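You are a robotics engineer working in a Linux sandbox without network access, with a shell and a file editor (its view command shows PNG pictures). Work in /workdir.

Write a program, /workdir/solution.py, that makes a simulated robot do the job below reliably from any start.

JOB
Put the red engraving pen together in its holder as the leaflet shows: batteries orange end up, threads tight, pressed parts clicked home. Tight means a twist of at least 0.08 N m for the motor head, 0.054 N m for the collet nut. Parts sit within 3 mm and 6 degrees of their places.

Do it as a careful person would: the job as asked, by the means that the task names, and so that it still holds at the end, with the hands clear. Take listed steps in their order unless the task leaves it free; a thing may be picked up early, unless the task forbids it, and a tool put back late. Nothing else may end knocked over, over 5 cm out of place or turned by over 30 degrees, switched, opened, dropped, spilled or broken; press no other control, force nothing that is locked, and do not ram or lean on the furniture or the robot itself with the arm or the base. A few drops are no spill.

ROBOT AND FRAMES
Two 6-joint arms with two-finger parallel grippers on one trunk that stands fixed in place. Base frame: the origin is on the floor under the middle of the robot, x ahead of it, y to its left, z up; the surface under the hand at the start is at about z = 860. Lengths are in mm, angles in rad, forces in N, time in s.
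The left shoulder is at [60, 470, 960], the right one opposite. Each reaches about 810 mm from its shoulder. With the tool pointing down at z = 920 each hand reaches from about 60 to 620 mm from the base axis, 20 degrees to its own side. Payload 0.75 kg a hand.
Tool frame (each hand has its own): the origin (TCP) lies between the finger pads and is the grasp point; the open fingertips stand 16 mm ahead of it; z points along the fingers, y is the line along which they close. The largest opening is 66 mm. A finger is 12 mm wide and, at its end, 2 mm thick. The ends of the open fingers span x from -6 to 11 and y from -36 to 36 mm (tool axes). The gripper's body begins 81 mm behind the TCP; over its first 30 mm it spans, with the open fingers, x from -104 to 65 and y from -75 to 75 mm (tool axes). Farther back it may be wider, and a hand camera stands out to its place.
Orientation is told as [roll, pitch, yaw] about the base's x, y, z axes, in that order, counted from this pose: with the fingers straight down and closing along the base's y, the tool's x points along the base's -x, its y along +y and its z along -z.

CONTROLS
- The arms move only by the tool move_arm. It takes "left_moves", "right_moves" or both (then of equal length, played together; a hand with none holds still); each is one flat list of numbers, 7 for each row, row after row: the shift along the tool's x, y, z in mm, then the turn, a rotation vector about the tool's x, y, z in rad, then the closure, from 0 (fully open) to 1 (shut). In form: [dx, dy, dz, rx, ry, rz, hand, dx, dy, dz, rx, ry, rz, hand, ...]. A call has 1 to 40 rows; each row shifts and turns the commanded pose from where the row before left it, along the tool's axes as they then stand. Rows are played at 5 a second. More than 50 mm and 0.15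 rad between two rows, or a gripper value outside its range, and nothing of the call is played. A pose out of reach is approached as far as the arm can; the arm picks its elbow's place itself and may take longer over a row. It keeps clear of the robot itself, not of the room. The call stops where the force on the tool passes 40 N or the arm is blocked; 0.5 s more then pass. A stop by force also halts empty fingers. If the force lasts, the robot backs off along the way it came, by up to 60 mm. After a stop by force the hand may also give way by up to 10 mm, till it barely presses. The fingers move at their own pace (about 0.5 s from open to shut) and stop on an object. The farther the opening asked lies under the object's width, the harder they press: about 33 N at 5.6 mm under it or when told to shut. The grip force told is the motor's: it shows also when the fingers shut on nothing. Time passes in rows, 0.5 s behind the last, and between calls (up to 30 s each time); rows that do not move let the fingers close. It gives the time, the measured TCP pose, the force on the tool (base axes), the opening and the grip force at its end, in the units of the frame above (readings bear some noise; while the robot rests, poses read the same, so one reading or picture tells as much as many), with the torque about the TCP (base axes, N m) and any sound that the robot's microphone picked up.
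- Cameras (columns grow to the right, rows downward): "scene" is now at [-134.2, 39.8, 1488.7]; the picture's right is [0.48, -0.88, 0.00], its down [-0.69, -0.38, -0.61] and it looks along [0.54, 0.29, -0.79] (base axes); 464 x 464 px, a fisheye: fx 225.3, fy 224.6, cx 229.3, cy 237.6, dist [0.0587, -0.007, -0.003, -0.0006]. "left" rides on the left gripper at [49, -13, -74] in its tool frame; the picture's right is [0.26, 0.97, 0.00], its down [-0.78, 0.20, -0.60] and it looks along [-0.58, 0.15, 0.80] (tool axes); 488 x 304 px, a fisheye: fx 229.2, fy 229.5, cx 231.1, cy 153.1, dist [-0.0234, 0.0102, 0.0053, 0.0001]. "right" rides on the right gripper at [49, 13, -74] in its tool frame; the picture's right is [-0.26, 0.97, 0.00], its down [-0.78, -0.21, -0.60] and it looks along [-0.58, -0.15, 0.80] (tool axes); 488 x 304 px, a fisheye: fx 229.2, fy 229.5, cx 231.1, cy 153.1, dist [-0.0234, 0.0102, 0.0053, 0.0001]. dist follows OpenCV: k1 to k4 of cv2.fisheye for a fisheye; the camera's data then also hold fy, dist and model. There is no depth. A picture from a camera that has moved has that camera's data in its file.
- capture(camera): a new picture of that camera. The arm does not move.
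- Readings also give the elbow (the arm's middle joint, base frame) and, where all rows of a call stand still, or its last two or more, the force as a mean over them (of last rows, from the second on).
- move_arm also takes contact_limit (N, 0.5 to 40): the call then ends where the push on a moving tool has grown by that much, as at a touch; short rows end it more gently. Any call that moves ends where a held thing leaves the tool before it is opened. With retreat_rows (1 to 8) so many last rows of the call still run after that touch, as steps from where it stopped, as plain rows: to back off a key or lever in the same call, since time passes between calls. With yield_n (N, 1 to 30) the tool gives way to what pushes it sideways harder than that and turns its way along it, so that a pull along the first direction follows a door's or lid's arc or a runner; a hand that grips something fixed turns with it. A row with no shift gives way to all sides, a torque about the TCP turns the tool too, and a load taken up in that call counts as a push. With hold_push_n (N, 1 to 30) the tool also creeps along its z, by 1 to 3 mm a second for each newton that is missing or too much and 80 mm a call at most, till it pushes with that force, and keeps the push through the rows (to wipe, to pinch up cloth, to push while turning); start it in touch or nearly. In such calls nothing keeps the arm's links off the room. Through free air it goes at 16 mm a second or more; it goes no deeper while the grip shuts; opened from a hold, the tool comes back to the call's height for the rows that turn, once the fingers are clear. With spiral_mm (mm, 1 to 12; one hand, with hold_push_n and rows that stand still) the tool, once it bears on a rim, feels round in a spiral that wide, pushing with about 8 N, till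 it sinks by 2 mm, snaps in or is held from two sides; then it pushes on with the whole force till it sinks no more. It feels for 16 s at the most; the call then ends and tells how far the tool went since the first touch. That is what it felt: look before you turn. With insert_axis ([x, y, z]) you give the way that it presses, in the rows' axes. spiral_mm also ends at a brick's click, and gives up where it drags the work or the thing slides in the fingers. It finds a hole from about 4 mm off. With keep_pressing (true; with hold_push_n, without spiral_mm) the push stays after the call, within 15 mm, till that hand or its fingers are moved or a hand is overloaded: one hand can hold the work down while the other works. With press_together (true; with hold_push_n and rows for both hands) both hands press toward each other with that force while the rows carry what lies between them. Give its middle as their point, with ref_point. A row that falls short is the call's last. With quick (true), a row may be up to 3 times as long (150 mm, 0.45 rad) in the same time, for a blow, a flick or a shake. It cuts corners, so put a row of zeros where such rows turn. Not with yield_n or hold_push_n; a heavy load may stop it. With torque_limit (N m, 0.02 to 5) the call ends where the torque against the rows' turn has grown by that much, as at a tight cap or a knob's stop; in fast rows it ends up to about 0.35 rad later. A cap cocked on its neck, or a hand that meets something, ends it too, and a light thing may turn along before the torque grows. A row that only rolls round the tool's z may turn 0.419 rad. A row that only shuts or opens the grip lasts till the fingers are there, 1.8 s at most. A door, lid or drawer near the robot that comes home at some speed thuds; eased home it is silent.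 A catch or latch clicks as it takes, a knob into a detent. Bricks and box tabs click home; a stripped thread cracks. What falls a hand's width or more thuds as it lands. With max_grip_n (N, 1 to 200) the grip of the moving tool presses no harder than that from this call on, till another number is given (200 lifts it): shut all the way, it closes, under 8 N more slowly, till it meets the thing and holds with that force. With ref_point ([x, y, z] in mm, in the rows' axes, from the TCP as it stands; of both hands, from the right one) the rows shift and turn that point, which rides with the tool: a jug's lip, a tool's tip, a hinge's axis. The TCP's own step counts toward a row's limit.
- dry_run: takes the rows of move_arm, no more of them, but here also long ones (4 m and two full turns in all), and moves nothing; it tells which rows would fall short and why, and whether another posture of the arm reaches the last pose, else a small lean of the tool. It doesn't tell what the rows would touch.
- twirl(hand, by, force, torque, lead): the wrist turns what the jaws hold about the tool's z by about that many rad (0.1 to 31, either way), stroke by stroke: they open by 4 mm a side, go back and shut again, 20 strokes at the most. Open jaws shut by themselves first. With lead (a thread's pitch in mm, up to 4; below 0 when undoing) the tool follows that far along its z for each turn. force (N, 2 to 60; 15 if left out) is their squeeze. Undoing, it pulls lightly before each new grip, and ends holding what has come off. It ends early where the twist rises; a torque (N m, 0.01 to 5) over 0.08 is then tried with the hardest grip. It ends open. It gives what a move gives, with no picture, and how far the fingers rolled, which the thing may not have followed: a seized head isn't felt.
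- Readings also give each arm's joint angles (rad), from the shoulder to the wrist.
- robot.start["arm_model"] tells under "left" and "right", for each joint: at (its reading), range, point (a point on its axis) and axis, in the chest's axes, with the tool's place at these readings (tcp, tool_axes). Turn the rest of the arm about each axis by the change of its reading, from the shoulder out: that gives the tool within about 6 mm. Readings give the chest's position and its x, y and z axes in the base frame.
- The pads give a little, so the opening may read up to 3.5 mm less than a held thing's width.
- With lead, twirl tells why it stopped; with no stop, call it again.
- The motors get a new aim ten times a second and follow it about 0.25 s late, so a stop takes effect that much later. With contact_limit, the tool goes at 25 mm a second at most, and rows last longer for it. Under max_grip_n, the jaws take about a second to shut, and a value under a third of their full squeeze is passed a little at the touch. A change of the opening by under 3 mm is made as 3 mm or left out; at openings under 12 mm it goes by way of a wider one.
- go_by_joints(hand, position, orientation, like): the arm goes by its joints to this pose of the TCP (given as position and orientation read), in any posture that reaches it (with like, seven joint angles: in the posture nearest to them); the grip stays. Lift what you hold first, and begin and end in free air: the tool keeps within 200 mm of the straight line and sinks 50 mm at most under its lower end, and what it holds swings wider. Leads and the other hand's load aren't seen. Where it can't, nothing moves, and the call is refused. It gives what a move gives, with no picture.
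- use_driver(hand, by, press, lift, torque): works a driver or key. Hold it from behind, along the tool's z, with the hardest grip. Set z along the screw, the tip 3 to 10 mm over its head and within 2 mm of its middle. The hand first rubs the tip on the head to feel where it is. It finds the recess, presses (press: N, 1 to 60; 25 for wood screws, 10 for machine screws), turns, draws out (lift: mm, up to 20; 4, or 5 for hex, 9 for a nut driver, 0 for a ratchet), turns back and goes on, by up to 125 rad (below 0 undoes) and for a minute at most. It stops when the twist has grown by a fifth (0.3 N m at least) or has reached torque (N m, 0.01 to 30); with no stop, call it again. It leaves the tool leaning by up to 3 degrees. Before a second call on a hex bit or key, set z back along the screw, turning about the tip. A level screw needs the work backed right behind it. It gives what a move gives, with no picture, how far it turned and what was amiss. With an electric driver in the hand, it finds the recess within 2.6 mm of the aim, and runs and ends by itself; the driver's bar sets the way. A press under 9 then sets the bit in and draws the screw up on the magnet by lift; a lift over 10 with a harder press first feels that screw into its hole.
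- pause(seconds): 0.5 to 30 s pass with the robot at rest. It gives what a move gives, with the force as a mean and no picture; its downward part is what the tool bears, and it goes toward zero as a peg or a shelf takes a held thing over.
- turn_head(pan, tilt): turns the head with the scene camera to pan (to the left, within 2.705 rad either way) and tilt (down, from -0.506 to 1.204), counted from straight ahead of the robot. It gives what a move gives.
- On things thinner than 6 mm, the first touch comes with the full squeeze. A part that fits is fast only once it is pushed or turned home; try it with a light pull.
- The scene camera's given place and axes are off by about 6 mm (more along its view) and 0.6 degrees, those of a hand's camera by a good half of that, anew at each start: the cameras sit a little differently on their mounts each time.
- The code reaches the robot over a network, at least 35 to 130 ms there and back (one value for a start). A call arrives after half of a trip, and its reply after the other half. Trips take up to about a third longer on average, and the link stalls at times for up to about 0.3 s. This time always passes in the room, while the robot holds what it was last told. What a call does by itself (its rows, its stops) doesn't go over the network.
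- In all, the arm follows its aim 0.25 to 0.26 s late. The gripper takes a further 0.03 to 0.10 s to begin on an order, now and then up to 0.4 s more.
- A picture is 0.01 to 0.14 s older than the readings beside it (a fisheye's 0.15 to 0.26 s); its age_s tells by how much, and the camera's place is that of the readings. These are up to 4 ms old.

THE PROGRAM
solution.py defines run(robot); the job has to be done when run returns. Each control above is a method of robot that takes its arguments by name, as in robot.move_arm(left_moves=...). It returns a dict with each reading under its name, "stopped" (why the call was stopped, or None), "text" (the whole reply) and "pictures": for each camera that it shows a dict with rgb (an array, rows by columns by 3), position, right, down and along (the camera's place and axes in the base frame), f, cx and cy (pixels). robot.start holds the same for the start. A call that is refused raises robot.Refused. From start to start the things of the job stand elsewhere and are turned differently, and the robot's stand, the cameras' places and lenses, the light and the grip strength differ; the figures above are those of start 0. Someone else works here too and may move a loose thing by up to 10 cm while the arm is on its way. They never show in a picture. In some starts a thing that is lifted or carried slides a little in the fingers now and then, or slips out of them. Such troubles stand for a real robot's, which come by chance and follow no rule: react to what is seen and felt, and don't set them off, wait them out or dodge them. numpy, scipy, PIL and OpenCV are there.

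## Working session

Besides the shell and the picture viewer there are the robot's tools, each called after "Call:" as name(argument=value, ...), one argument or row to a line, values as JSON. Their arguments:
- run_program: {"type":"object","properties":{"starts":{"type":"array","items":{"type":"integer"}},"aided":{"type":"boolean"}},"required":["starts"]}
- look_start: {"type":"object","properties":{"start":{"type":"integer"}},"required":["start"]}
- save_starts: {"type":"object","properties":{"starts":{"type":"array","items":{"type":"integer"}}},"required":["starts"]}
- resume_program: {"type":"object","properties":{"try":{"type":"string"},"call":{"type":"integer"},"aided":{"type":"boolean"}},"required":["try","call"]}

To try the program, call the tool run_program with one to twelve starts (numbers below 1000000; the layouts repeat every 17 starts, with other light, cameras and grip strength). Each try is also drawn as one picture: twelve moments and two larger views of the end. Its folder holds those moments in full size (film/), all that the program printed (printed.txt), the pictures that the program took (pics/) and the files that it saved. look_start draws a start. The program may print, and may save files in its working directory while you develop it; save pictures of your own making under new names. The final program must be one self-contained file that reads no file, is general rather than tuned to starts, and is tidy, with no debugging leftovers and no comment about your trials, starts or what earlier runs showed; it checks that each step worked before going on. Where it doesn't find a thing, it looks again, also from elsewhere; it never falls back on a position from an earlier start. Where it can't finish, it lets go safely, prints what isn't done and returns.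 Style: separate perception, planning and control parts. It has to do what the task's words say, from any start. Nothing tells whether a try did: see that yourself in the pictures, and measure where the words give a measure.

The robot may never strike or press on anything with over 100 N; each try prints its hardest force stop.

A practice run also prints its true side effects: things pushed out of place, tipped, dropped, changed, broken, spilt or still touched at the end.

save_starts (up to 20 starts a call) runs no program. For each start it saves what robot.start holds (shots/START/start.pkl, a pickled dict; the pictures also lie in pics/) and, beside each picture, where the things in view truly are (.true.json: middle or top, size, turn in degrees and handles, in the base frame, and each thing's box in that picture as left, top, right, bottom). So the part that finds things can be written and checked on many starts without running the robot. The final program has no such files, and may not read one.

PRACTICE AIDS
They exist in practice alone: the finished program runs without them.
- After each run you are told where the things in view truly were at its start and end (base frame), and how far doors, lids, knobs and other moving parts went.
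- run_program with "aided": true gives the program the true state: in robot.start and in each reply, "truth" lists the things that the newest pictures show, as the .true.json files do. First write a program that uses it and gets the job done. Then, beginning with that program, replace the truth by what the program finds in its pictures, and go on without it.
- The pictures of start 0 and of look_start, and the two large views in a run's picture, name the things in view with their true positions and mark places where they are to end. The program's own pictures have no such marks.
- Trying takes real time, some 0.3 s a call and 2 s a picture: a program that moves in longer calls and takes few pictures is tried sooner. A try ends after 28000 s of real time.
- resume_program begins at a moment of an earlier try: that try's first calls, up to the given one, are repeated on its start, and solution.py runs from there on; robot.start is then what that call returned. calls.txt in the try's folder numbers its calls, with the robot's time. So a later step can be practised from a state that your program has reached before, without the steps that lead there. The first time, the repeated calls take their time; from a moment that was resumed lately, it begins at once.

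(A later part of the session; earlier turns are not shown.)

View /workdir/tmp/a.png

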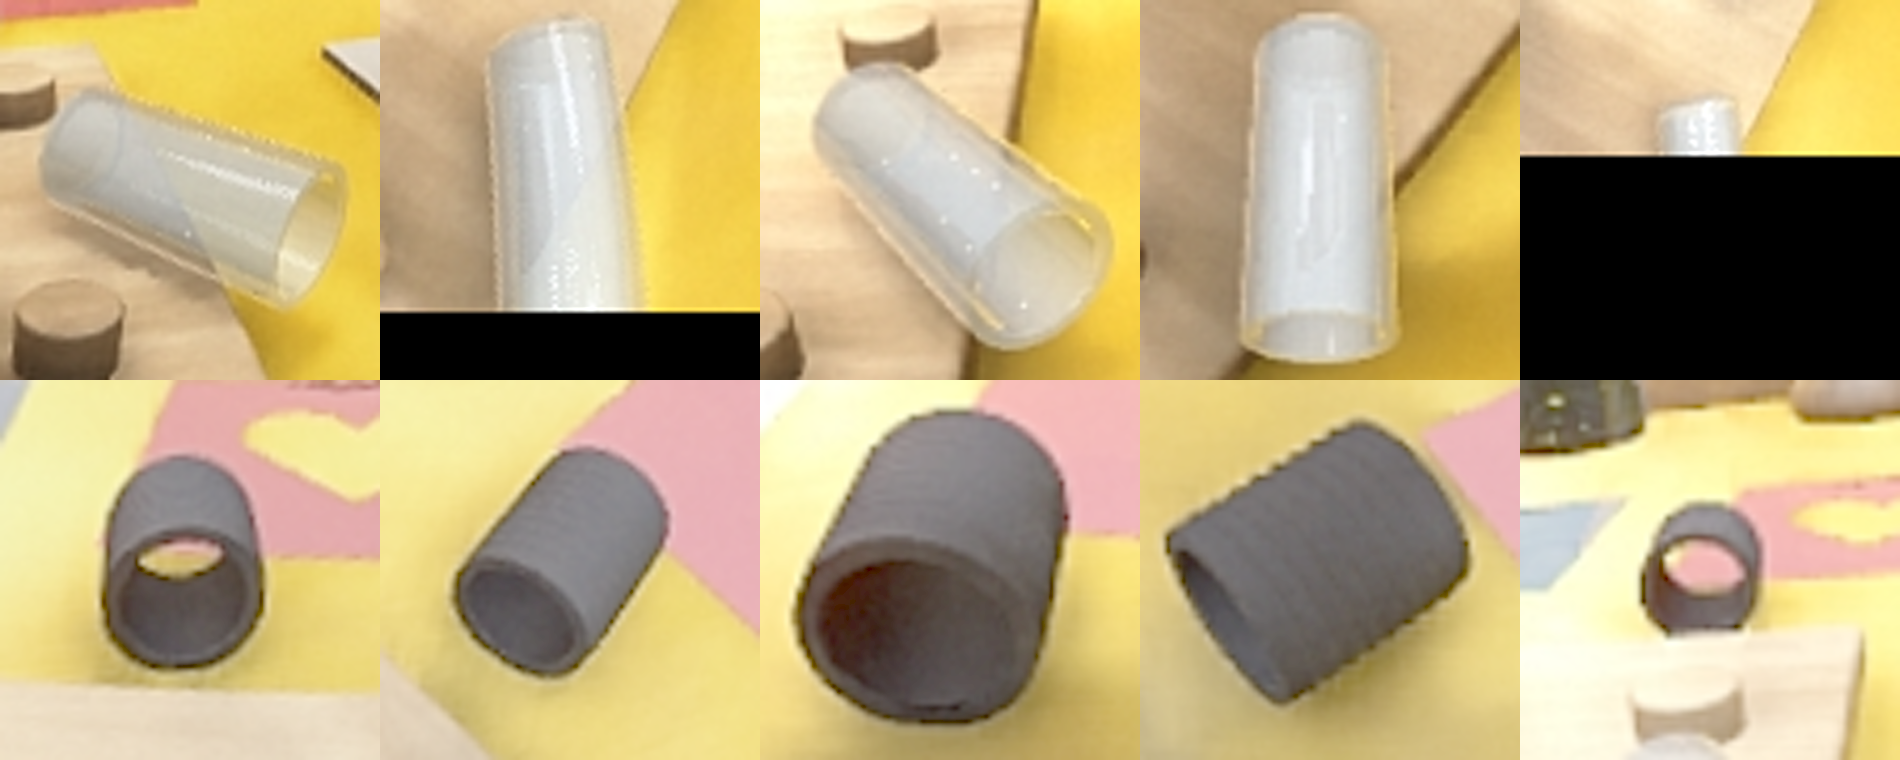

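```bash
cd /workdir && ls -la . dev tools tmp runs && cat dev/kin.py dev/base.py
```

```text
.:
total 48
drwxr-xr-x  9 agent agent 4096 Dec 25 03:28 .
drwxr-xr-x 22 root  root  4096 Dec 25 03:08 ..
drwxr-xr-x  2 agent agent 4096 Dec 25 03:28 dev
drwxr-xr-x  2 agent agent 4096 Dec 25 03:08 pics
drwxr-xr-x  5 agent agent 4096 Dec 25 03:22 runs
drwxr-xr-x 19 agent agent 4096 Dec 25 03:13 shots
-rw-r--r--  1 agent agent 5611 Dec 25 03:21 solution.py
drwxr-xr-x  3 agent agent 4096 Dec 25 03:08 start0
drwxr-xr-x  2 agent agent 4096 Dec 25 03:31 tmp
drwxr-xr-x  2 agent agent 4096 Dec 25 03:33 tools

dev:
total 36
drwxr-xr-x 2 agent agent 4096 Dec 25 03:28 .
drwxr-xr-x 9 agent agent 4096 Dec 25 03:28 ..
-rw-r--r-- 1 agent agent 1798 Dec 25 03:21 base.py
-rw-r--r-- 1 agent agent  538 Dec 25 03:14 e1.py
-rw-r--r-- 1 agent agent 1066 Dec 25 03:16 e2.py
-rw-r--r-- 1 agent agent 2133 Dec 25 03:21 e3.py
-rw-r--r-- 1 agent agent 1680 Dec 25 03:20 kin.py
-rw-r--r-- 1 agent agent 6087 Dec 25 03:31 vis.py

runs:
total 20
drwxr-xr-x 5 agent agent 4096 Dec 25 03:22 .
drwxr-xr-x 9 agent agent 4096 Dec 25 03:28 ..
drwxr-xr-x 4 agent agent 4096 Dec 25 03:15 002_start0
drwxr-xr-x 4 agent agent 4096 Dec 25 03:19 003_start0
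drwxr-xr-x 4 agent agent 4096 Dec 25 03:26 004_start13

tmp:
total 129636
drwxr-xr-x 2 agent agent      4096 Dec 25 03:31 .
drwxr-xr-x 9 agent agent      4096 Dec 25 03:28 ..
-rw-r--r-- 1 agent agent   1157723 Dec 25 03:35 a.png
-rw-r--r-- 1 agent agent   2890798 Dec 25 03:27 b.png
-rw-r--r-- 1 agent agent     13070 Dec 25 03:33 ba.pkl
-rw-r--r-- 1 agent agent 104624753 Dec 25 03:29 fing.pkl
-rw-r--r-- 1 agent agent      3580 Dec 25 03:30 fing2.pkl
-rw-r--r-- 1 agent agent   1568302 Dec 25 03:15 leaf0.png
-rw-r--r-- 1 agent agent   1099788 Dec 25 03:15 leaf1.png
-rw-r--r-- 1 agent agent   1843250 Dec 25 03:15 leaf10.png
-rw-r--r-- 1 agent agent   1235058 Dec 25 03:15 leaf2.png
-rw-r--r-- 1 agent agent   1169698 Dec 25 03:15 leaf3.png
-rw-r--r-- 1 agent agent   1335229 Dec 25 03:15 leaf4.png
-rw-r--r-- 1 agent agent   1452344 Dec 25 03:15 leaf5.png
-rw-r--r-- 1 agent agent   1185151 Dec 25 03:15 leaf6.png
-rw-r--r-- 1 agent agent    966631 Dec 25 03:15 leaf7.png
-rw-r--r-- 1 agent agent   1266617 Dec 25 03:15 leaf8.png
-rw-r--r-- 1 agent agent   1145855 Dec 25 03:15 leaf9.png
-rw-r--r-- 1 agent agent   1306026 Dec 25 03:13 s0_left.png
-rw-r--r-- 1 agent agent   1542519 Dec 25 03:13 s0_right.png
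-rw-r--r-- 1 agent agent   1794383 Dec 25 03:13 s0_scene.png
-rw-r--r-- 1 agent agent   5100578 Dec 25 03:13 scenes.png

tools:
total 56
drwxr-xr-x 2 agent agent 4096 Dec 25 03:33 .
drwxr-xr-x 9 agent agent 4096 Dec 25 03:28 ..
-rw-r--r-- 1 agent agent 5185 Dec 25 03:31 ba.py
-rw-r--r-- 1 agent agent 1814 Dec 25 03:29 fing.py
-rw-r--r-- 1 agent agent 3370 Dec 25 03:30 fing2.py
-rw-r--r-- 1 agent agent 1064 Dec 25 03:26 jan.py
-rw-r--r-- 1 agent agent  453 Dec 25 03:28 lib.py
-rw-r--r-- 1 agent agent  677 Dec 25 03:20 mont.py
-rw-r--r-- 1 agent agent 1260 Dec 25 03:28 ov1.py
-rw-r--r-- 1 agent agent 1117 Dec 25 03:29 ov2.py
-rw-r--r-- 1 agent agent  790 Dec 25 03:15 rect.py
-rw-r--r-- 1 agent agent 1170 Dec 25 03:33 side.py
-rw-r--r-- 1 agent agent  625 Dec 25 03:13 starts.py
import numpy as np
from scipy.spatial.transform import Rotation as Rot
R0=np.diag([-1.,1.,-1.])
def rpy2R(o): return Rot.from_euler('xyz',o).as_matrix()@R0
def R2rpy(R): return Rot.from_matrix(R@R0).as_euler('xyz')
def rv(v): return cv2.Rodrigues(np.asarray(v,float))[0]
def lg(R): return Rot.from_matrix(R).as_rotvec()
import cv2
def Rx(a): c,s=np.cos(a),np.sin(a); return np.array([[1,0,0],[0,c,-s],[0,s,c]])
def Ry(a): c,s=np.cos(a),np.sin(a); return np.array([[c,0,s],[0,1,0],[-s,0,c]])
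def Rz(a): c,s=np.cos(a),np.sin(a); return np.array([[c,-s,0],[s,c,0],[0,0,1]])
def ori(az,tilt): return Rz(np.radians(az))@Ry(-np.radians(tilt))@R0
FL=np.array([[0,0,1.],[0,1,0],[-1,0,0]])
class Kin:
    # joints in a side-free convention: waist, shoulder, elbow, roll, pitch, turn
    def __init__(s,side):
        s.m=1 if side=='right' else -1
        s.S=np.array([60,-470*s.m,960.]); s.L1=305.85; s.a=0.1960; s.L2=300.; s.L3=199.7
    def read(s,j): return np.array([j[0]*s.m,j[1],j[3],j[4]*s.m,j[5],j[6]*s.m])
    def fk(s,q):
        A=Rz(q[0]); e=s.S+A@Ry(q[1]+s.a)@[0,0,s.L1]
        B=A@Ry(q[1]+q[2]-np.pi/2); w=e+B[:,0]*s.L2
        R=B@Rx(q[3])@Ry(q[4])@Rx(q[5])@FL
        return w+R[:,2]*s.L3,R
    def ik(s,p,R):
        w=p-R[:,2]*s.L3-s.S; r=np.hypot(w[0],w[1]); d=np.hypot(r,w[2])
        if d>s.L1+s.L2: return None
        q0=np.arctan2(w[1],w[0])
        g=np.arccos((s.L1**2+d*d-s.L2**2)/(2*s.L1*d)); h=np.arccos((s.L2**2+d*d-s.L1**2)/(2*s.L2*d))
        t=np.arctan2(r,w[2]); q1=t-g-s.a; q2=t+h-q1
        M=(Rz(q0)@Ry(q1+q2-np.pi/2)).T@R@FL.T
        return np.array([q0,q1,q2,np.arctan2(M[1,0],-M[2,0]),np.arccos(np.clip(M[0,0],-1,1)),np.arctan2(M[0,1],M[0,2])])
import pickle, time, traceback
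np.set_printoptions(precision=2,suppress=True,linewidth=200)
LOG=[]
class Rec:
    def __init__(s,r): s.r=r; s.start=r.start; s.Refused=r.Refused; LOG.append(('start',{},r.start,{})); s.note={}
    def __getattr__(s,n):
        f=getattr(s.r,n)
        def g(**kw):
            d=f(**kw); LOG.append((n,kw,d,dict(s.note))); return d
        return g
def run(robot):
    try: main(Rec(robot))
    except Exception: traceback.print_exc()
    finally: pickle.dump(LOG,open('log.pkl','wb'))
class Arm:
    def __init__(s,robot,side):
        s.r=robot; s.side=side; s.k=Kin(side); s.take(robot.start); s.cp=s.p.copy(); s.cR=s.R.copy(); s.g=0.
    def take(s,d):
        s.d=d; s.p=np.array(d[s.side+'_position']); s.R=rpy2R(d[s.side+'_orientation'])
        s.f=np.array(d[s.side+'_contact_force']); s.w=d[s.side+'_grip_width']
    def rows(s,p,R,step=30.,ang=0.12,n=None):
        p=np.array(p,float); assert s.k.ik(p,R) is not None,('reach',p)
        w=lg(s.cR.T@R)
        n=n or max(1,int(np.ceil(max(np.linalg.norm(p-s.cp)/step,np.linalg.norm(w)/ang))))
        out=[]; Rc=s.cR.copy(); dp=(p-s.cp)/n
        for i in range(n):
            out+=list(Rc.T@dp)+list(w/n)+[s.g]; Rc=Rc@rv(w/n)
        s.cp=p.copy(); s.cR=R.copy(); s.r.note[s.side]=(s.cp,s.cR)
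        return [float(x) for x in out]
    def go(s,p,R=None,g=None,step=30.,ang=0.12,n=None,hold=0,say=False,**kw):
        if R is None: R=s.cR
        if g is not None: s.g=g
        rows=s.rows(p,R,step,ang,n)+[0,0,0,0,0,0,s.g]*hold
        d=s.r.move_arm(**{s.side+'_moves':rows},**kw); s.take(d)
        if say or d['stopped']: print(s.side,'t=%.1f'%d['clock'],'cmd',np.round(s.cp,1),'err',np.round(s.p-s.cp,1),'rot',np.round(np.degrees(lg(s.R@s.cR.T)),2),'F',s.f,'w',s.w,d['stopped'])
        return d
```

```bash
cd /workdir && cat dev/vis.py && cat dev/e3.py && cat tools/lib.py tools/mont.py
```

```text
def unit(v): return v/np.linalg.norm(v,axis=-1,keepdims=True)
def pose(p=(0,0,0),R=None):
    T=np.eye(4); T[:3,3]=p
    if R is not None: T[:3,:3]=R
    return T
def inv(T): return pose(-T[:3,:3].T@T[:3,3],T[:3,:3].T)
def apply(T,P): return np.asarray(P)@T[:3,:3].T+T[:3,3]
def nudge(T,x,about=None):
    c=T[:3,3] if about is None else about; R=rv(x[3:6])
    return pose(c+R@(T[:3,3]-c)+x[:3],R@T[:3,:3])
class Lens:
    def __init__(s,c): s.f=np.array([c['f'],c['fy']]); s.c=np.array([c['cx'],c['cy']]); s.k=np.array(c['dist'])
    def project(s,X):
        r=np.hypot(X[...,0],X[...,1])+1e-9; t=np.arctan2(r,X[...,2]); u=t*t; k=s.k
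        return s.c+s.f*X[...,:2]*(t*(1+u*(k[0]+u*(k[1]+u*(k[2]+u*k[3]))))/r)[...,None]
    def ray(s,uv):
        x=(np.asarray(uv,float)-s.c)/s.f; d=np.linalg.norm(x,axis=-1)+1e-9; t=d; k=s.k
        for _ in range(8): u=t*t; t=d/(1+u*(k[0]+u*(k[1]+u*(k[2]+u*k[3]))))
        return np.concatenate([x*(np.sin(t)/d)[...,None],np.cos(t)[...,None]],-1)
def campose(c): return pose(c['position'],Rot.from_matrix(np.array([c['right'],c['down'],c['along']]).T).as_matrix())
class Box:
    def __init__(s,lo,hi,r=0.,foot=True): s.lo=np.array(lo,float); s.hi=np.array(hi,float); s.r=r; s.foot=foot
    def edges(s,eye,n=8):
        P=[];T=[]; t=(np.arange(n)+.5)/n
        for a in range(3):
            b,c=(a+1)%3,(a+2)%3
            for i in (-1,1):
                for j in (-1,1):
                    p=np.zeros((n,3)); p[:,a]=s.lo[a]+s.r+t*(s.hi[a]-s.lo[a]-2*s.r)
                    p[:,b]=s.hi[b] if i>0 else s.lo[b]; p[:,c]=s.hi[c] if j>0 else s.lo[c]
                    v=eye-p[0]; sb,sc=v[b]*i>0,v[c]*j>0
                    if not(sb or sc): continue
                    if s.r:
                        if sb and sc: continue
                        m=np.array([-v[c],v[b]])/np.hypot(v[b],v[c]); m*=np.sign(m[0]*i+m[1]*j)
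                        p[:,b]+=s.r*(m[0]-i); p[:,c]+=s.r*(m[1]-j)
                    if not s.foot and a!=2 and p[0,2]<s.lo[2]+s.r+.01: continue
                    P.append(p); T.append(np.tile(np.eye(3)[a],(n,1)))
        return np.vstack(P),np.vstack(T)
    def hides(s,P,eye,grow=-0.3):
        d=eye-P; d=np.where(np.abs(d)<1e-9,1e-9,d); g=grow-0.45*s.r*(grow<0)
        a=(s.lo-g-P)/d; b=(s.hi+g-P)/d
        return np.minimum(np.maximum(a,b).min(1),1)>np.maximum(np.minimum(a,b).max(1),0)
class Lathe:
    """sides: (z0,r0,z1,r1) ; rims: (z,r)"""
    def __init__(s,sides,rims): s.sides=sides; s.rims=rims
    def edges(s,eye,n=8):
        P=[];T=[]; az=np.arctan2(eye[1],eye[0]); d=np.hypot(eye[0],eye[1])
        for z0,r0,z1,r1 in s.sides:
            k=(r1-r0)/(z1-z0); c=(r0+k*(eye[2]-z0))/d
            if abs(c)>=1: continue
            t=(np.arange(n)+1)/(n+1.)
            for a in az+np.arccos(c)*np.array([-1,1]):
                u=np.array([np.cos(a),np.sin(a),0]); A=u*r0+[0,0,z0]; B=u*r1+[0,0,z1]
                P.append(A+t[:,None]*(B-A)); T.append(np.tile(unit(B-A),(n,1)))
        for z,r in s.rims:
            a=az+(np.arange(2*n)+.5)*np.pi/n; o=np.zeros(2*n)
            P.append(np.c_[r*np.cos(a),r*np.sin(a),o+z]); T.append(np.c_[-np.sin(a),np.cos(a),o])
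        return np.vstack(P),np.vstack(T)
    def hides(s,P,eye,grow=-0.2):
        d=eye-P; dz=np.where(np.abs(d[:,2])<1e-9,1e-9,d[:,2]); out=np.zeros(len(P),bool)
        for z0,r0,z1,r1 in s.sides:
            k=(r1-r0)/(z1-z0); ta=(z0-grow-P[:,2])/dz; tb=(z1+grow-P[:,2])/dz
            lo=np.maximum(np.minimum(ta,tb),0); hi=np.minimum(np.maximum(ta,tb),1)
            r=r0+grow+k*(P[:,2]-z0); A=d[:,0]**2+d[:,1]**2-(k*dz)**2; B=P[:,0]*d[:,0]+P[:,1]*d[:,1]-r*k*dz; C=P[:,0]**2+P[:,1]**2-r*r
            f=lambda t:(A*t+2*B)*t+C
            out|=(hi>lo)&(np.minimum(np.minimum(f(lo),f(hi)),f(np.clip(-B/np.where(A>1e-9,A,1e-9),lo,hi)))<0)
        return out
def profiles(img,uv,nrm,reach,step=0.5,along=(-1.,0.,1.)):
    s=np.arange(-reach-step,reach+1.5*step,step); tg=nrm[:,::-1]*[1,-1]; acc=0
    for a in along:
        q=(uv[:,None]+a*tg[:,None]+s[None,:,None]*nrm[:,None]).astype('f4')
        acc=acc+cv2.remap(img,q[...,0],q[...,1],cv2.INTER_LINEAR,borderMode=cv2.BORDER_REPLICATE)
    acc=acc/len(along)
    return s[1:-1],np.linalg.norm(acc[:,2:]-acc[:,:-2],axis=2)/(2*step)
def find_edges(img,uv,nrm,reach):
    s,g=profiles(img,uv,nrm,reach+1)
    pk=(g[:,1:-1]>=g[:,:-2])&(g[:,1:-1]>g[:,2:])
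    sc=np.where(pk,np.sqrt(g[:,1:-1])*np.exp(-.5*(s[1:-1]/(.7*reach))**2),0); i=sc.argmax(1)+1; r=np.arange(len(uv))
    a,b,c=g[r,i-1],g[r,i],g[r,i+1]
    off=s[i]+.5*.5*(a-c)/np.minimum(a-2*b+c,-1e-6)
    ok=sc.max(1)>0
    return np.where(ok,off,0),np.where(ok,b,0)
FINGER_HULLS=[np.array([[-.7,0,15.4],[8.3,0,15.4],[8.7,2.6,15.4],[-.7,2.6,15.4],[-26,7,-55],[19,6.5,-48],[20,26,-39],[-22,26,-39]]),
              np.array([[21+7*np.cos(a),y,-48+8*np.sin(a)] for a in np.arange(8)*np.pi/4 for y in (6,28)]+[[0,6,-50],[0,28,-50]]),
              np.array([[x,y,z] for x in (-16,21) for y in (7,34) for z in (-50,-72)])]
def hull_mask(mask,lens,X):
    t=np.linspace(0,1,9)[:,None,None]; i,j=np.triu_indices(len(X),1)
    uv=lens.project((X[i]*t+X[j]*(1-t)).reshape(-1,3))
    cv2.fillConvexPoly(mask,cv2.convexHull(np.round(uv).astype('i4')),1)
def finger_mask(lens,mount,w,shape,grow=3):
    m=np.zeros(shape[:2],'u1')
    for H in FINGER_HULLS:
        for sg in (-1,1): hull_mask(m,lens,apply(inv(mount),(H+[0,w/2,0])*[1,sg,1]))
    v,u=np.mgrid[:shape[0],:shape[1]]
    m[(np.hypot(u-lens.c[0],v-lens.c[1])>250)]=1; m[[0,-1]]=1; m[:,[0,-1]]=1
    return cv2.dilate(m,cv2.getStructuringElement(cv2.MORPH_ELLIPSE,(2*grow+1,)*2))>0
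def tensor(img,blur):
    gx=cv2.Sobel(img,5,1,0)/8; gy=cv2.Sobel(img,5,0,1)/8
    G=np.dstack([(gx*gx).sum(2),(gx*gy).sum(2),(gy*gy).sum(2)])
    G/=(np.sqrt(G[...,0]+G[...,2])+4)[...,None]**2
    return cv2.GaussianBlur(G,(0,0),blur)
def shift_scores(G,uv,nrm,R):
    Gp=cv2.copyMakeBorder(G,R,R,R,R,0); S=np.zeros((2*R+1,2*R+1),'f4')
    for (u,v),(a,b) in zip(np.round(uv).astype(int),nrm):
        S+=Gp[v:v+2*R+1,u:u+2*R+1]@np.float32([a*a-b*b*.5,3*a*b,b*b-a*a*.5])
    return S/len(uv)
def main(robot):
    L=Arm(robot,'left'); Rr=Arm(robot,'right')
    Rr.go([300,-200,1120]); 
    Rr.go([330,-150,1060],ori(50,45),say=True); L.go([330,60,1060],ori(-55,45),say=True)
    print(robot.dry_run(right_moves=[0,0,10,0,0,0,0])['text'])
    print(robot.dry_run(right_moves=[0,0,500,0,0,0,0])['text'])
    q={a:a.k.ik(a.cp,a.cR) for a in (L,Rr)}
    def jm(dq,n=1,hold=0,pic=False):
        kw={}
        for a in (L,Rr):
            q[a]=q[a]+dq; kw[a.side+'_moves']=a.rows(*a.k.fk(q[a]),n=n)+[0,0,0,0,0,0,0]*hold
        d=robot.move_arm(**kw)
        if pic:
            robot.capture(camera='right')
    for i,s in enumerate([1]*14+[-1]*28+[1]*14): jm(np.ones(6)*0.0015*s*np.array([1,1,-1,1,1,1]),pic=i%2)
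    for n in (1,4,10):
        for s in (1,-1,-1,1): jm(np.ones(6)*0.04*s*np.array([1,1,-1,1,1,1]),n=n,pic=True); robot.pause(seconds=1)
    for s in (1,-1,-1,1): jm(np.ones(6)*0.012*s*np.array([1,1,-1,1,1,1]),n=1); robot.pause(seconds=1)
    B=np.array([335,-60,0.])
    def view(a,pt,az,tilt,back=35):
        R=ori(az,tilt); p=B+pt-R[:,2]*back
        a.go([p[0],p[1],max(p[2],1020)],R); a.go(p+[0,0,12]); 
        for i in range(2): a.go(a.cp+0.6*(p-a.p))
        robot.capture(camera=a.side); a.go([p[0],p[1],1020],say=True)
    L.go([250,250,1080],ori(-50,30))
    for pt,az,tilt in [((20,0,915),50,30),((20,0,915),20,45),((20,0,915),80,15),((45,-92,915),40,45),((45,-92,935),70,20),((-40,-92,895),30,45),((-40,-92,900),60,15),((-60,55,880),10,40),((-60,55,880),40,10),((121,-141,890),30,40),((121,-141,890),70,20),((-14,-173,890),20,40),((-14,-173,890),50,10),((-20,-80,1000),50,10)]:
        view(Rr,np.array(pt),az,tilt)
    Rr.go([200,-200,1100],ori(50,20))
    for pt,az,tilt in [((48,94,955),-50,45),((48,94,965),-70,20),((48,94,940),-20,40),((48,149,915),-60,45),((-7,149,905),-50,45),((-64,112,885),-40,45),((-64,112,890),-60,15),((-60,55,885),-20,40),((-20,60,1000),-60,20)]:
        view(L,np.array(pt),az,tilt)
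    for g in (0.2,0.4,0.6,0.7,0.8,0.9,1,0.5):
        L.go(L.cp,g=g,hold=3); Rr.go(Rr.cp,g=g,hold=3); print(g,L.w,Rr.w)
        robot.capture(camera='left'); robot.capture(camera='right')
import sys,pickle,json,glob
for f in ('kin','vis'): exec(open(f'/workdir/dev/{f}.py').read())
np.set_printoptions(precision=2,suppress=True,linewidth=200)
def shots(run):
    L=pickle.load(open(f'/workdir/runs/{run}/log.pkl','rb')); out=[]; last=None
    for i,(n,kw,d,note) in enumerate(L):
        if 'right_position' in d: last=d
        for side,c in d.get('pictures',{}).items(): out.append(dict(i=i,side=side,c=c,d=last,note=note))
    return out
import cv2,numpy as np,glob,sys
# mont.py out cols scale files...
out,cols,sc=sys.argv[1],int(sys.argv[2]),float(sys.argv[3])
ims=[]
for f in sys.argv[4:]:
    im=cv2.imread(f)
    if 'scene' not in f and im.shape[:2]==(304,488): im=im[::-1,::-1]
    im=cv2.resize(im,None,fx=sc,fy=sc,interpolation=cv2.INTER_CUBIC)
    cv2.putText(im,f.split('/')[-1][:-4],(3,14),0,0.5,(0,255,0),1); ims.append(im)
h=max(i.shape[0] for i in ims); w=max(i.shape[1] for i in ims)
ims=[cv2.copyMakeBorder(i,0,h-i.shape[0],0,w-i.shape[1],0) for i in ims]
while len(ims)%cols: ims.append(np.zeros_like(ims[0]))
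cv2.imwrite(out,np.vstack([np.hstack(ims[i:i+cols]) for i in range(0,len(ims),cols)]))
```

View /workdir/start0/pics/000_scene.png

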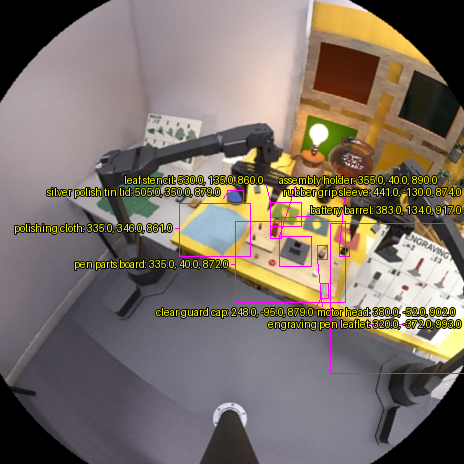

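```bash
cd /workdir && cat tools/fing2.py tools/ba.py && ls runs/004_start13/pics | grep png | tail -42 | tr '\n' ' '
```

```text
exec(open('/workdir/tools/lib.py').read())
views,MT,V=pickle.load(open('tmp/fing.pkl','rb'))
from scipy.optimize import least_squares
G=sorted({v['g'] for v in views})
# vertices: A,B tip corners; C far -x edge; Bo outer tip; E outer shoulder; H0 hole apex, H1 hole base, H2 hole +x
X0=np.array([[-2,.7,17],[8.4,.7,17],[-19,6.5,-45],[8.6,2.5,17],[20,22,-38],[1.8,2.5,-1],[-15,6.5,-50],[11,5.5,-38]],float)
SEG=[(0,1,4,(-1,1)),(0,2,14,(-1,1)),(3,4,14,(-1,1)),(5,6,10,(-1,1)),(5,7,10,(-1,1))]
def samples(X,w):
    P=[];T=[];I=[]
    for k,(a,b,n,sgs) in enumerate(SEG):
        t=((np.arange(n)+1)/(n+1))[:,None]
        for sg in sgs:
            p=X[a]+t*(X[b]-X[a]); p[:,1]=sg*(p[:,1]+w/2); d=(X[b]-X[a])*[1,sg,1]
            P.append(p); T.append(np.tile(unit(d),(n,1))); I+=[k]*n
    return np.vstack(P),np.vstack(T),np.array(I)
def proj(v,X,m):
    P,T,I=samples(X,v['w']); Ti=inv(nudge(MT[v['side']],m))
    uv=v['ln'].project(apply(Ti,P)); d=unit(v['ln'].project(apply(Ti,P+T*.1))-uv)
    return uv,d[:,::-1]*[1,-1],I
m={g:np.zeros(6) for g in G}; X=X0.copy()
import itertools
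for g in G:
    v=[v for v in views if v['g']==g][0]; im=v['img']; gr=np.sqrt((cv2.Sobel(im,5,1,0)**2+cv2.Sobel(im,5,0,1)**2).sum(2)); gr=cv2.GaussianBlur(np.sqrt(gr),(0,0),1.5)
    best=(-1,)
    for t in itertools.product(np.arange(-7,7.1,1),repeat=3):
        uv,_,I=proj(v,X,np.r_[t,0,0,0]) if 0 else (v['ln'].project(apply(inv(pose(MT[v['side']][:3,3]+t,MT[v['side']][:3,:3])),v.setdefault('P',samples(X,v['w'])[0]) if 'P' not in v else v['P'])),0,0)
        sc=cv2.remap(gr,uv[None,:,0].astype('f4'),uv[None,:,1].astype('f4'),1).mean()
        if sc>best[0]: best=(sc,t)
    m[g][:3]=best[1]
for reach in (5,4,3,2,2,2):
    obs=[]
    for v in views:
        uv,n,I=proj(v,X,m[v['g']]); off,st=find_edges(v['img'],uv,n,reach)
        ok=(st>np.where(I<3,10,1.5))&(uv[:,1]<298)
        if v['w']<40: ok&=(I<3)
        if v['w']<60: ok&=(I!=1)|(uv[:,0]<230)
        obs.append((uv+n*off[:,None],n,ok))
    for it in range(3):
        N=24+6*len(G); H=np.zeros((N,N)); b=np.zeros(N); rs=[]
        for v,(tg,n,ok) in zip(views,obs):
            f=lambda x:((proj(v,x[:24].reshape(8,3),x[24:])[0]-tg)*n).sum(1)[ok]
            x=np.r_[X.ravel(),m[v['g']]]; r=f(x); J=np.array([(f(x+e*1e-4)-r)/1e-4 for e in np.eye(30)]).T
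            w=1/(1+(r/(.25*reach))**2)/.4**2; ix=np.r_[0:24,24+6*G.index(v['g'])+np.arange(6)]
            H[np.ix_(ix,ix)]+=J.T@(J*w[:,None]); b[ix]+=J.T@(w*r); rs+=list(r)
        x=np.r_[X.ravel(),np.concatenate([m[g] for g in G])]; x0=np.r_[X0.ravel(),np.zeros(N-24)]; sg=np.r_[np.ones(24)*4,np.tile([2,2,2,.004,.004,.004],len(G))]
        x=x-np.linalg.solve(H+np.diag(1/sg**2),b+(x-x0)/sg**2); X=x[:24].reshape(8,3)
        for i,g in enumerate(G): m[g]=x[24+6*i:30+6*i]
    print(reach,np.median(np.abs(rs)),np.mean(np.abs(rs)<.7))
print(X); A=np.array([m[g] for g in G])*[1,1,1,57.3,57.3,57.3]; print(A.mean(0),A.std(0)); print(A[26:28])
pickle.dump((X,m,MT),open('tmp/fing2.pkl','wb'))
ims=[]
for v in views[0:4]+views[-9:-7]:
    im=cv2.resize((255*(v['c']['rgb'][60:,50:400,::-1]/255.)**0.55).astype('u1'),None,fx=2,fy=2,interpolation=cv2.INTER_CUBIC)
    for u in proj(v,X,m[v['g']])[0]: cv2.circle(im,(int(u[0]*2+1-100),int(u[1]*2+1-120)),1,(0,0,255),-1)
    ims.append(im)
cv2.imwrite('tmp/a.png',np.vstack([np.hstack(ims[i:i+3]) for i in (0,3)]))
exec(open('/workdir/tools/lib.py').read())
X,mm,MT=pickle.load(open('tmp/fing2.pkl','rb'))
S=[s for s in shots('004_start13') if 134<s['i']<268 and s['side']!='scene']
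B=pose([335,-60,0])
D0=dict(bx=90,by=178,btop=869,kx0=-30,kx1=72,ky0=70,ky1=173,ktop=885,hx=20,hy=0,pw=45,ptop=877,sw=18,stop=911,iw=11.5,
 rx=48,ry=94,rw=11,rtop=955,nr=8,ntop=965,nir=6,b1x=48,b1y=149,b2x=-7,b2y=149,br=5.2,bt=912.5,bm=899,mx=45,my=-92,mr0=11.5,mz0=883,mr1=10,mz1=910,mr2=3.5,mz2=935,
 gx=-60,gy=55,gr0=12,gz0=873,gr1=10,gz1=878,gr2=3.8,ux=-64,uy=112,ur0=7,uz0=880,ur1=4.5,uz1=884.5,sx=-40,sy=-92,sr=8,sz=885,p1x=50,p1y=-152,p2x=-35,p2y=-152,pr1=9,pr2=8,pz=876)
try: D0.update(pickle.load(open('tmp/ba.pkl','rb'))[0])
except Exception: pass
K=list(D0); 
def model(x):
    g=type('D',(),dict(zip(K,x))); z=g.btop; at=lambda a,b:B@pose([a,b,0])
    return [(Box([-g.bx,-g.by,860],[g.bx,g.by,z]),B,20),(Box([g.kx0,g.ky0,z],[g.kx1,g.ky1,g.ktop]),B,8),
     (Box([-g.pw,-g.pw,z],[g.pw,g.pw,g.ptop],2),at(g.hx,g.hy),12),(Box([-g.sw,-g.sw,g.ptop],[g.sw,g.sw,g.stop]),at(g.hx,g.hy),8),(Box([-g.iw,-g.iw,g.stop-.01],[g.iw,g.iw,g.stop]),at(g.hx,g.hy),6),
     (Box([-g.rw,-g.rw,g.ktop],[g.rw,g.rw,g.rtop],2.5,False),at(g.rx,g.ry),10),(Lathe([(g.rtop,g.nr,g.ntop,g.nr)],[(g.ntop,g.nr),(g.ntop,g.nir)]),at(g.rx,g.ry),5)]+\
     [(Lathe([(g.ktop,g.br,g.bt,g.br)],[(g.bt,g.br),(g.bm,g.br)]),at(a,b),6) for a,b in ((g.b1x,g.b1y),(g.b2x,g.b2y))]+\
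     [(Lathe([(z,g.mr0,g.mz0,g.mr0),(g.mz0,g.mr1,g.mz1,g.mr1),(g.mz1,g.mr2,g.mz2,g.mr2)],[(z,g.mr0),(g.mz1,g.mr1),(g.mz2,g.mr2),(g.mz0,g.mr1)]),at(g.mx,g.my),6),
      (Lathe([(z,g.gr0,g.gz0,g.gr0),(g.gz0,g.gr0,g.gz1,g.gr1)],[(z,g.gr0),(g.gz1,g.gr1),(g.gz1,g.gr2)]),at(g.gx,g.gy),6),
      (Lathe([(z,g.ur0,g.uz0,g.ur0),(g.uz0,g.ur0,g.uz1,g.ur1)],[(z,g.ur0),(g.uz1,g.ur1)]),at(g.ux,g.uy),5),
      (Lathe([(z,g.sr,g.sz,g.sr)],[(z,g.sr),(g.sz,g.sr)]),at(g.sx,g.sy),5),
      (Lathe([(z,g.pr1,g.pz,g.pr1)],[(z,g.pr1),(g.pz,g.pr1)]),at(g.p1x,g.p1y),5),(Lathe([(z,g.pr2,g.pz,g.pr2)],[(z,g.pr2),(g.pz,g.pr2)]),at(g.p2x,g.p2y),5)]
def samples(M,eye):
    P=[];T=[]
    for b,W,n in M:
        p,t=b.edges(apply(inv(W),eye),n); P.append(apply(W,p)); T.append(t@W[:3,:3].T)
    return np.vstack(P),np.vstack(T)
def look(s,M):
    T=s['T']; eye=T[:3,3]; P,Tn=samples(M,eye); uv=s['ln'].project(apply(inv(T),P)); d=s['ln'].project(apply(inv(T),P+.1*Tn))-uv
    ok=(uv>0).all(1)&(uv<[487,303]).all(1)&(np.linalg.norm(d,axis=1)>.02); i=np.clip(np.round(uv).astype(int),0,[487,303]); ok&=~s['mask'][i[:,1],i[:,0]]
    for b,W,n in M: ok&=~b.hides(apply(inv(W),P),apply(inv(W),eye))
    return P,uv,unit(d)[:,::-1]*[1,-1],ok
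x=np.array([D0[k] for k in K],float); x0=x.copy()
for s in S:
    c=s['c']; s['ln']=Lens(c); s['img']=cv2.GaussianBlur(c['rgb'].astype('f4'),(0,0),.7); s['mount']=nudge(MT[s['side']],mm[(13,s['side'])])
    s['T0']=s['T']=campose(c)@inv(MT[s['side']])@s['mount']; s['mask']=finger_mask(s['ln'],s['mount'],66,c['rgb'].shape)
    P,uv,n,ok=look(s,model(x)); sc=shift_scores(tensor(s['img'],2),uv[ok],n[ok],25); v,u=np.unravel_index(sc.argmax(),sc.shape)
    c0=uv[ok].mean(0); a,b=s['ln'].ray(c0),s['ln'].ray(c0+[u-25,v-25]); s['T']=s['T']@pose(R=rv(np.cross(b,a)))
for reach,free in ((8,0),(6,0),(5,0),(4,1),(4,1),(3,1),(3,1),(2,1),(2,1),(1.5,1),(1.5,1)):
    N=len(K)+6*len(S); H=np.zeros((N,N)); bb=np.zeros(N); M=model(x); rs=[]
    Md=[model(x+e*.01) for e in np.eye(len(K))] if free else []
    for k,s in enumerate(S):
        P,uv,n,ok=look(s,M); off,st=find_edges(s['img'],uv,n,reach); ok&=st>1.5; T=s['T']
        f=lambda T,P:((s['ln'].project(apply(inv(T),P))-uv)*n).sum(1)[ok]
        J=np.zeros((ok.sum(),N))
        for j,e in enumerate(np.eye(6)): J[:,len(K)+6*k+j]=f(nudge(T,e*1e-4),P)/1e-4
        for j,m in enumerate(Md):
            p=samples(m,T[:3,3])[0]
            if len(p)==len(P): J[:,j]=f(T,p)/.01
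        r=-off[ok]; w=1/(1+(r/(.25*reach))**2)/.4**2*np.minimum(st[ok]/10,1); H+=J.T@(J*w[:,None]); bb+=J.T@(w*r); rs+=list(r); s['dbg']=(uv[ok],r)
    sg=np.array([.001 if k in ('bx','by','btop','hx','hy') and k not in('bx','by') else 3 for k in K]+[20,20,20,.2,.2,.2]*len(S))
    for k in ('rx','ry','b1x','b1y','b2x','b2y','mx','my','gx','gy','ux','uy','sx','sy'): sg[K.index(k)]=.3
    d=-np.linalg.solve(H+np.diag(1/sg**2),bb+np.r_[x-x0,np.zeros(6*len(S))]/sg**2); x+=d[:len(K)]
    for k,s in enumerate(S): s['T']=nudge(s['T'],d[len(K)+6*k:][:6])
    print(reach,np.median(np.abs(rs)),np.mean(np.abs(rs)<.5))
print({k:round(float(v),2) for k,v in zip(K,x)})
for s in S:
    a=s['T']@inv(s['mount']); b=s['T0']@inv(s['mount']); print(s['i'],s['side'],a[:3,3]-b[:3,3],np.degrees(lg(a[:3,:3]@b[:3,:3].T)),len(s['dbg'][1]),'%.2f'%np.median(np.abs(s['dbg'][1])))
pickle.dump((dict(zip(K,x)),[(s['i'],s['side'],s['T'],s['T0'],s['mount']) for s in S]),open('tmp/ba.pkl','wb'))
ims=[]
for s in [S[k] for k in (0,3,5,20)]:
    im=cv2.resize(s['c']['rgb'][:,:,::-1],None,fx=2,fy=2,interpolation=cv2.INTER_CUBIC)
    for u,r in zip(*s['dbg']): cv2.circle(im,(int(u[0]*2+1),int(u[1]*2+1)),1,(255,0,0) if abs(r)>.5 else (0,255,0),-1)
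    ims.append(im[::-1,::-1])
cv2.imwrite('tmp/a.png',np.vstack([np.hstack(ims[i:i+2]) for i in (0,2)]))
131_right.png 135_right.png 139_right.png 156_right.png 163_right.png 170_right.png 177_right.png 184_right.png 190_right.png 197_right.png 204_right.png 211_right.png 218_right.png 224_right.png 231_right.png 238_right.png 244_right.png 252_left.png 258_left.png 265_left.png 271_left.png 278_left.png 284_left.png 291_left.png 297_left.png 304_left.png 308_left.png 309_right.png 312_left.png 313_right.png 316_left.png 317_right.png 321_left.png 322_right.png 325_left.png 326_right.png 329_left.png 330_right.png 333_left.png 334_right.png 338_left.png 339_right.png 
```

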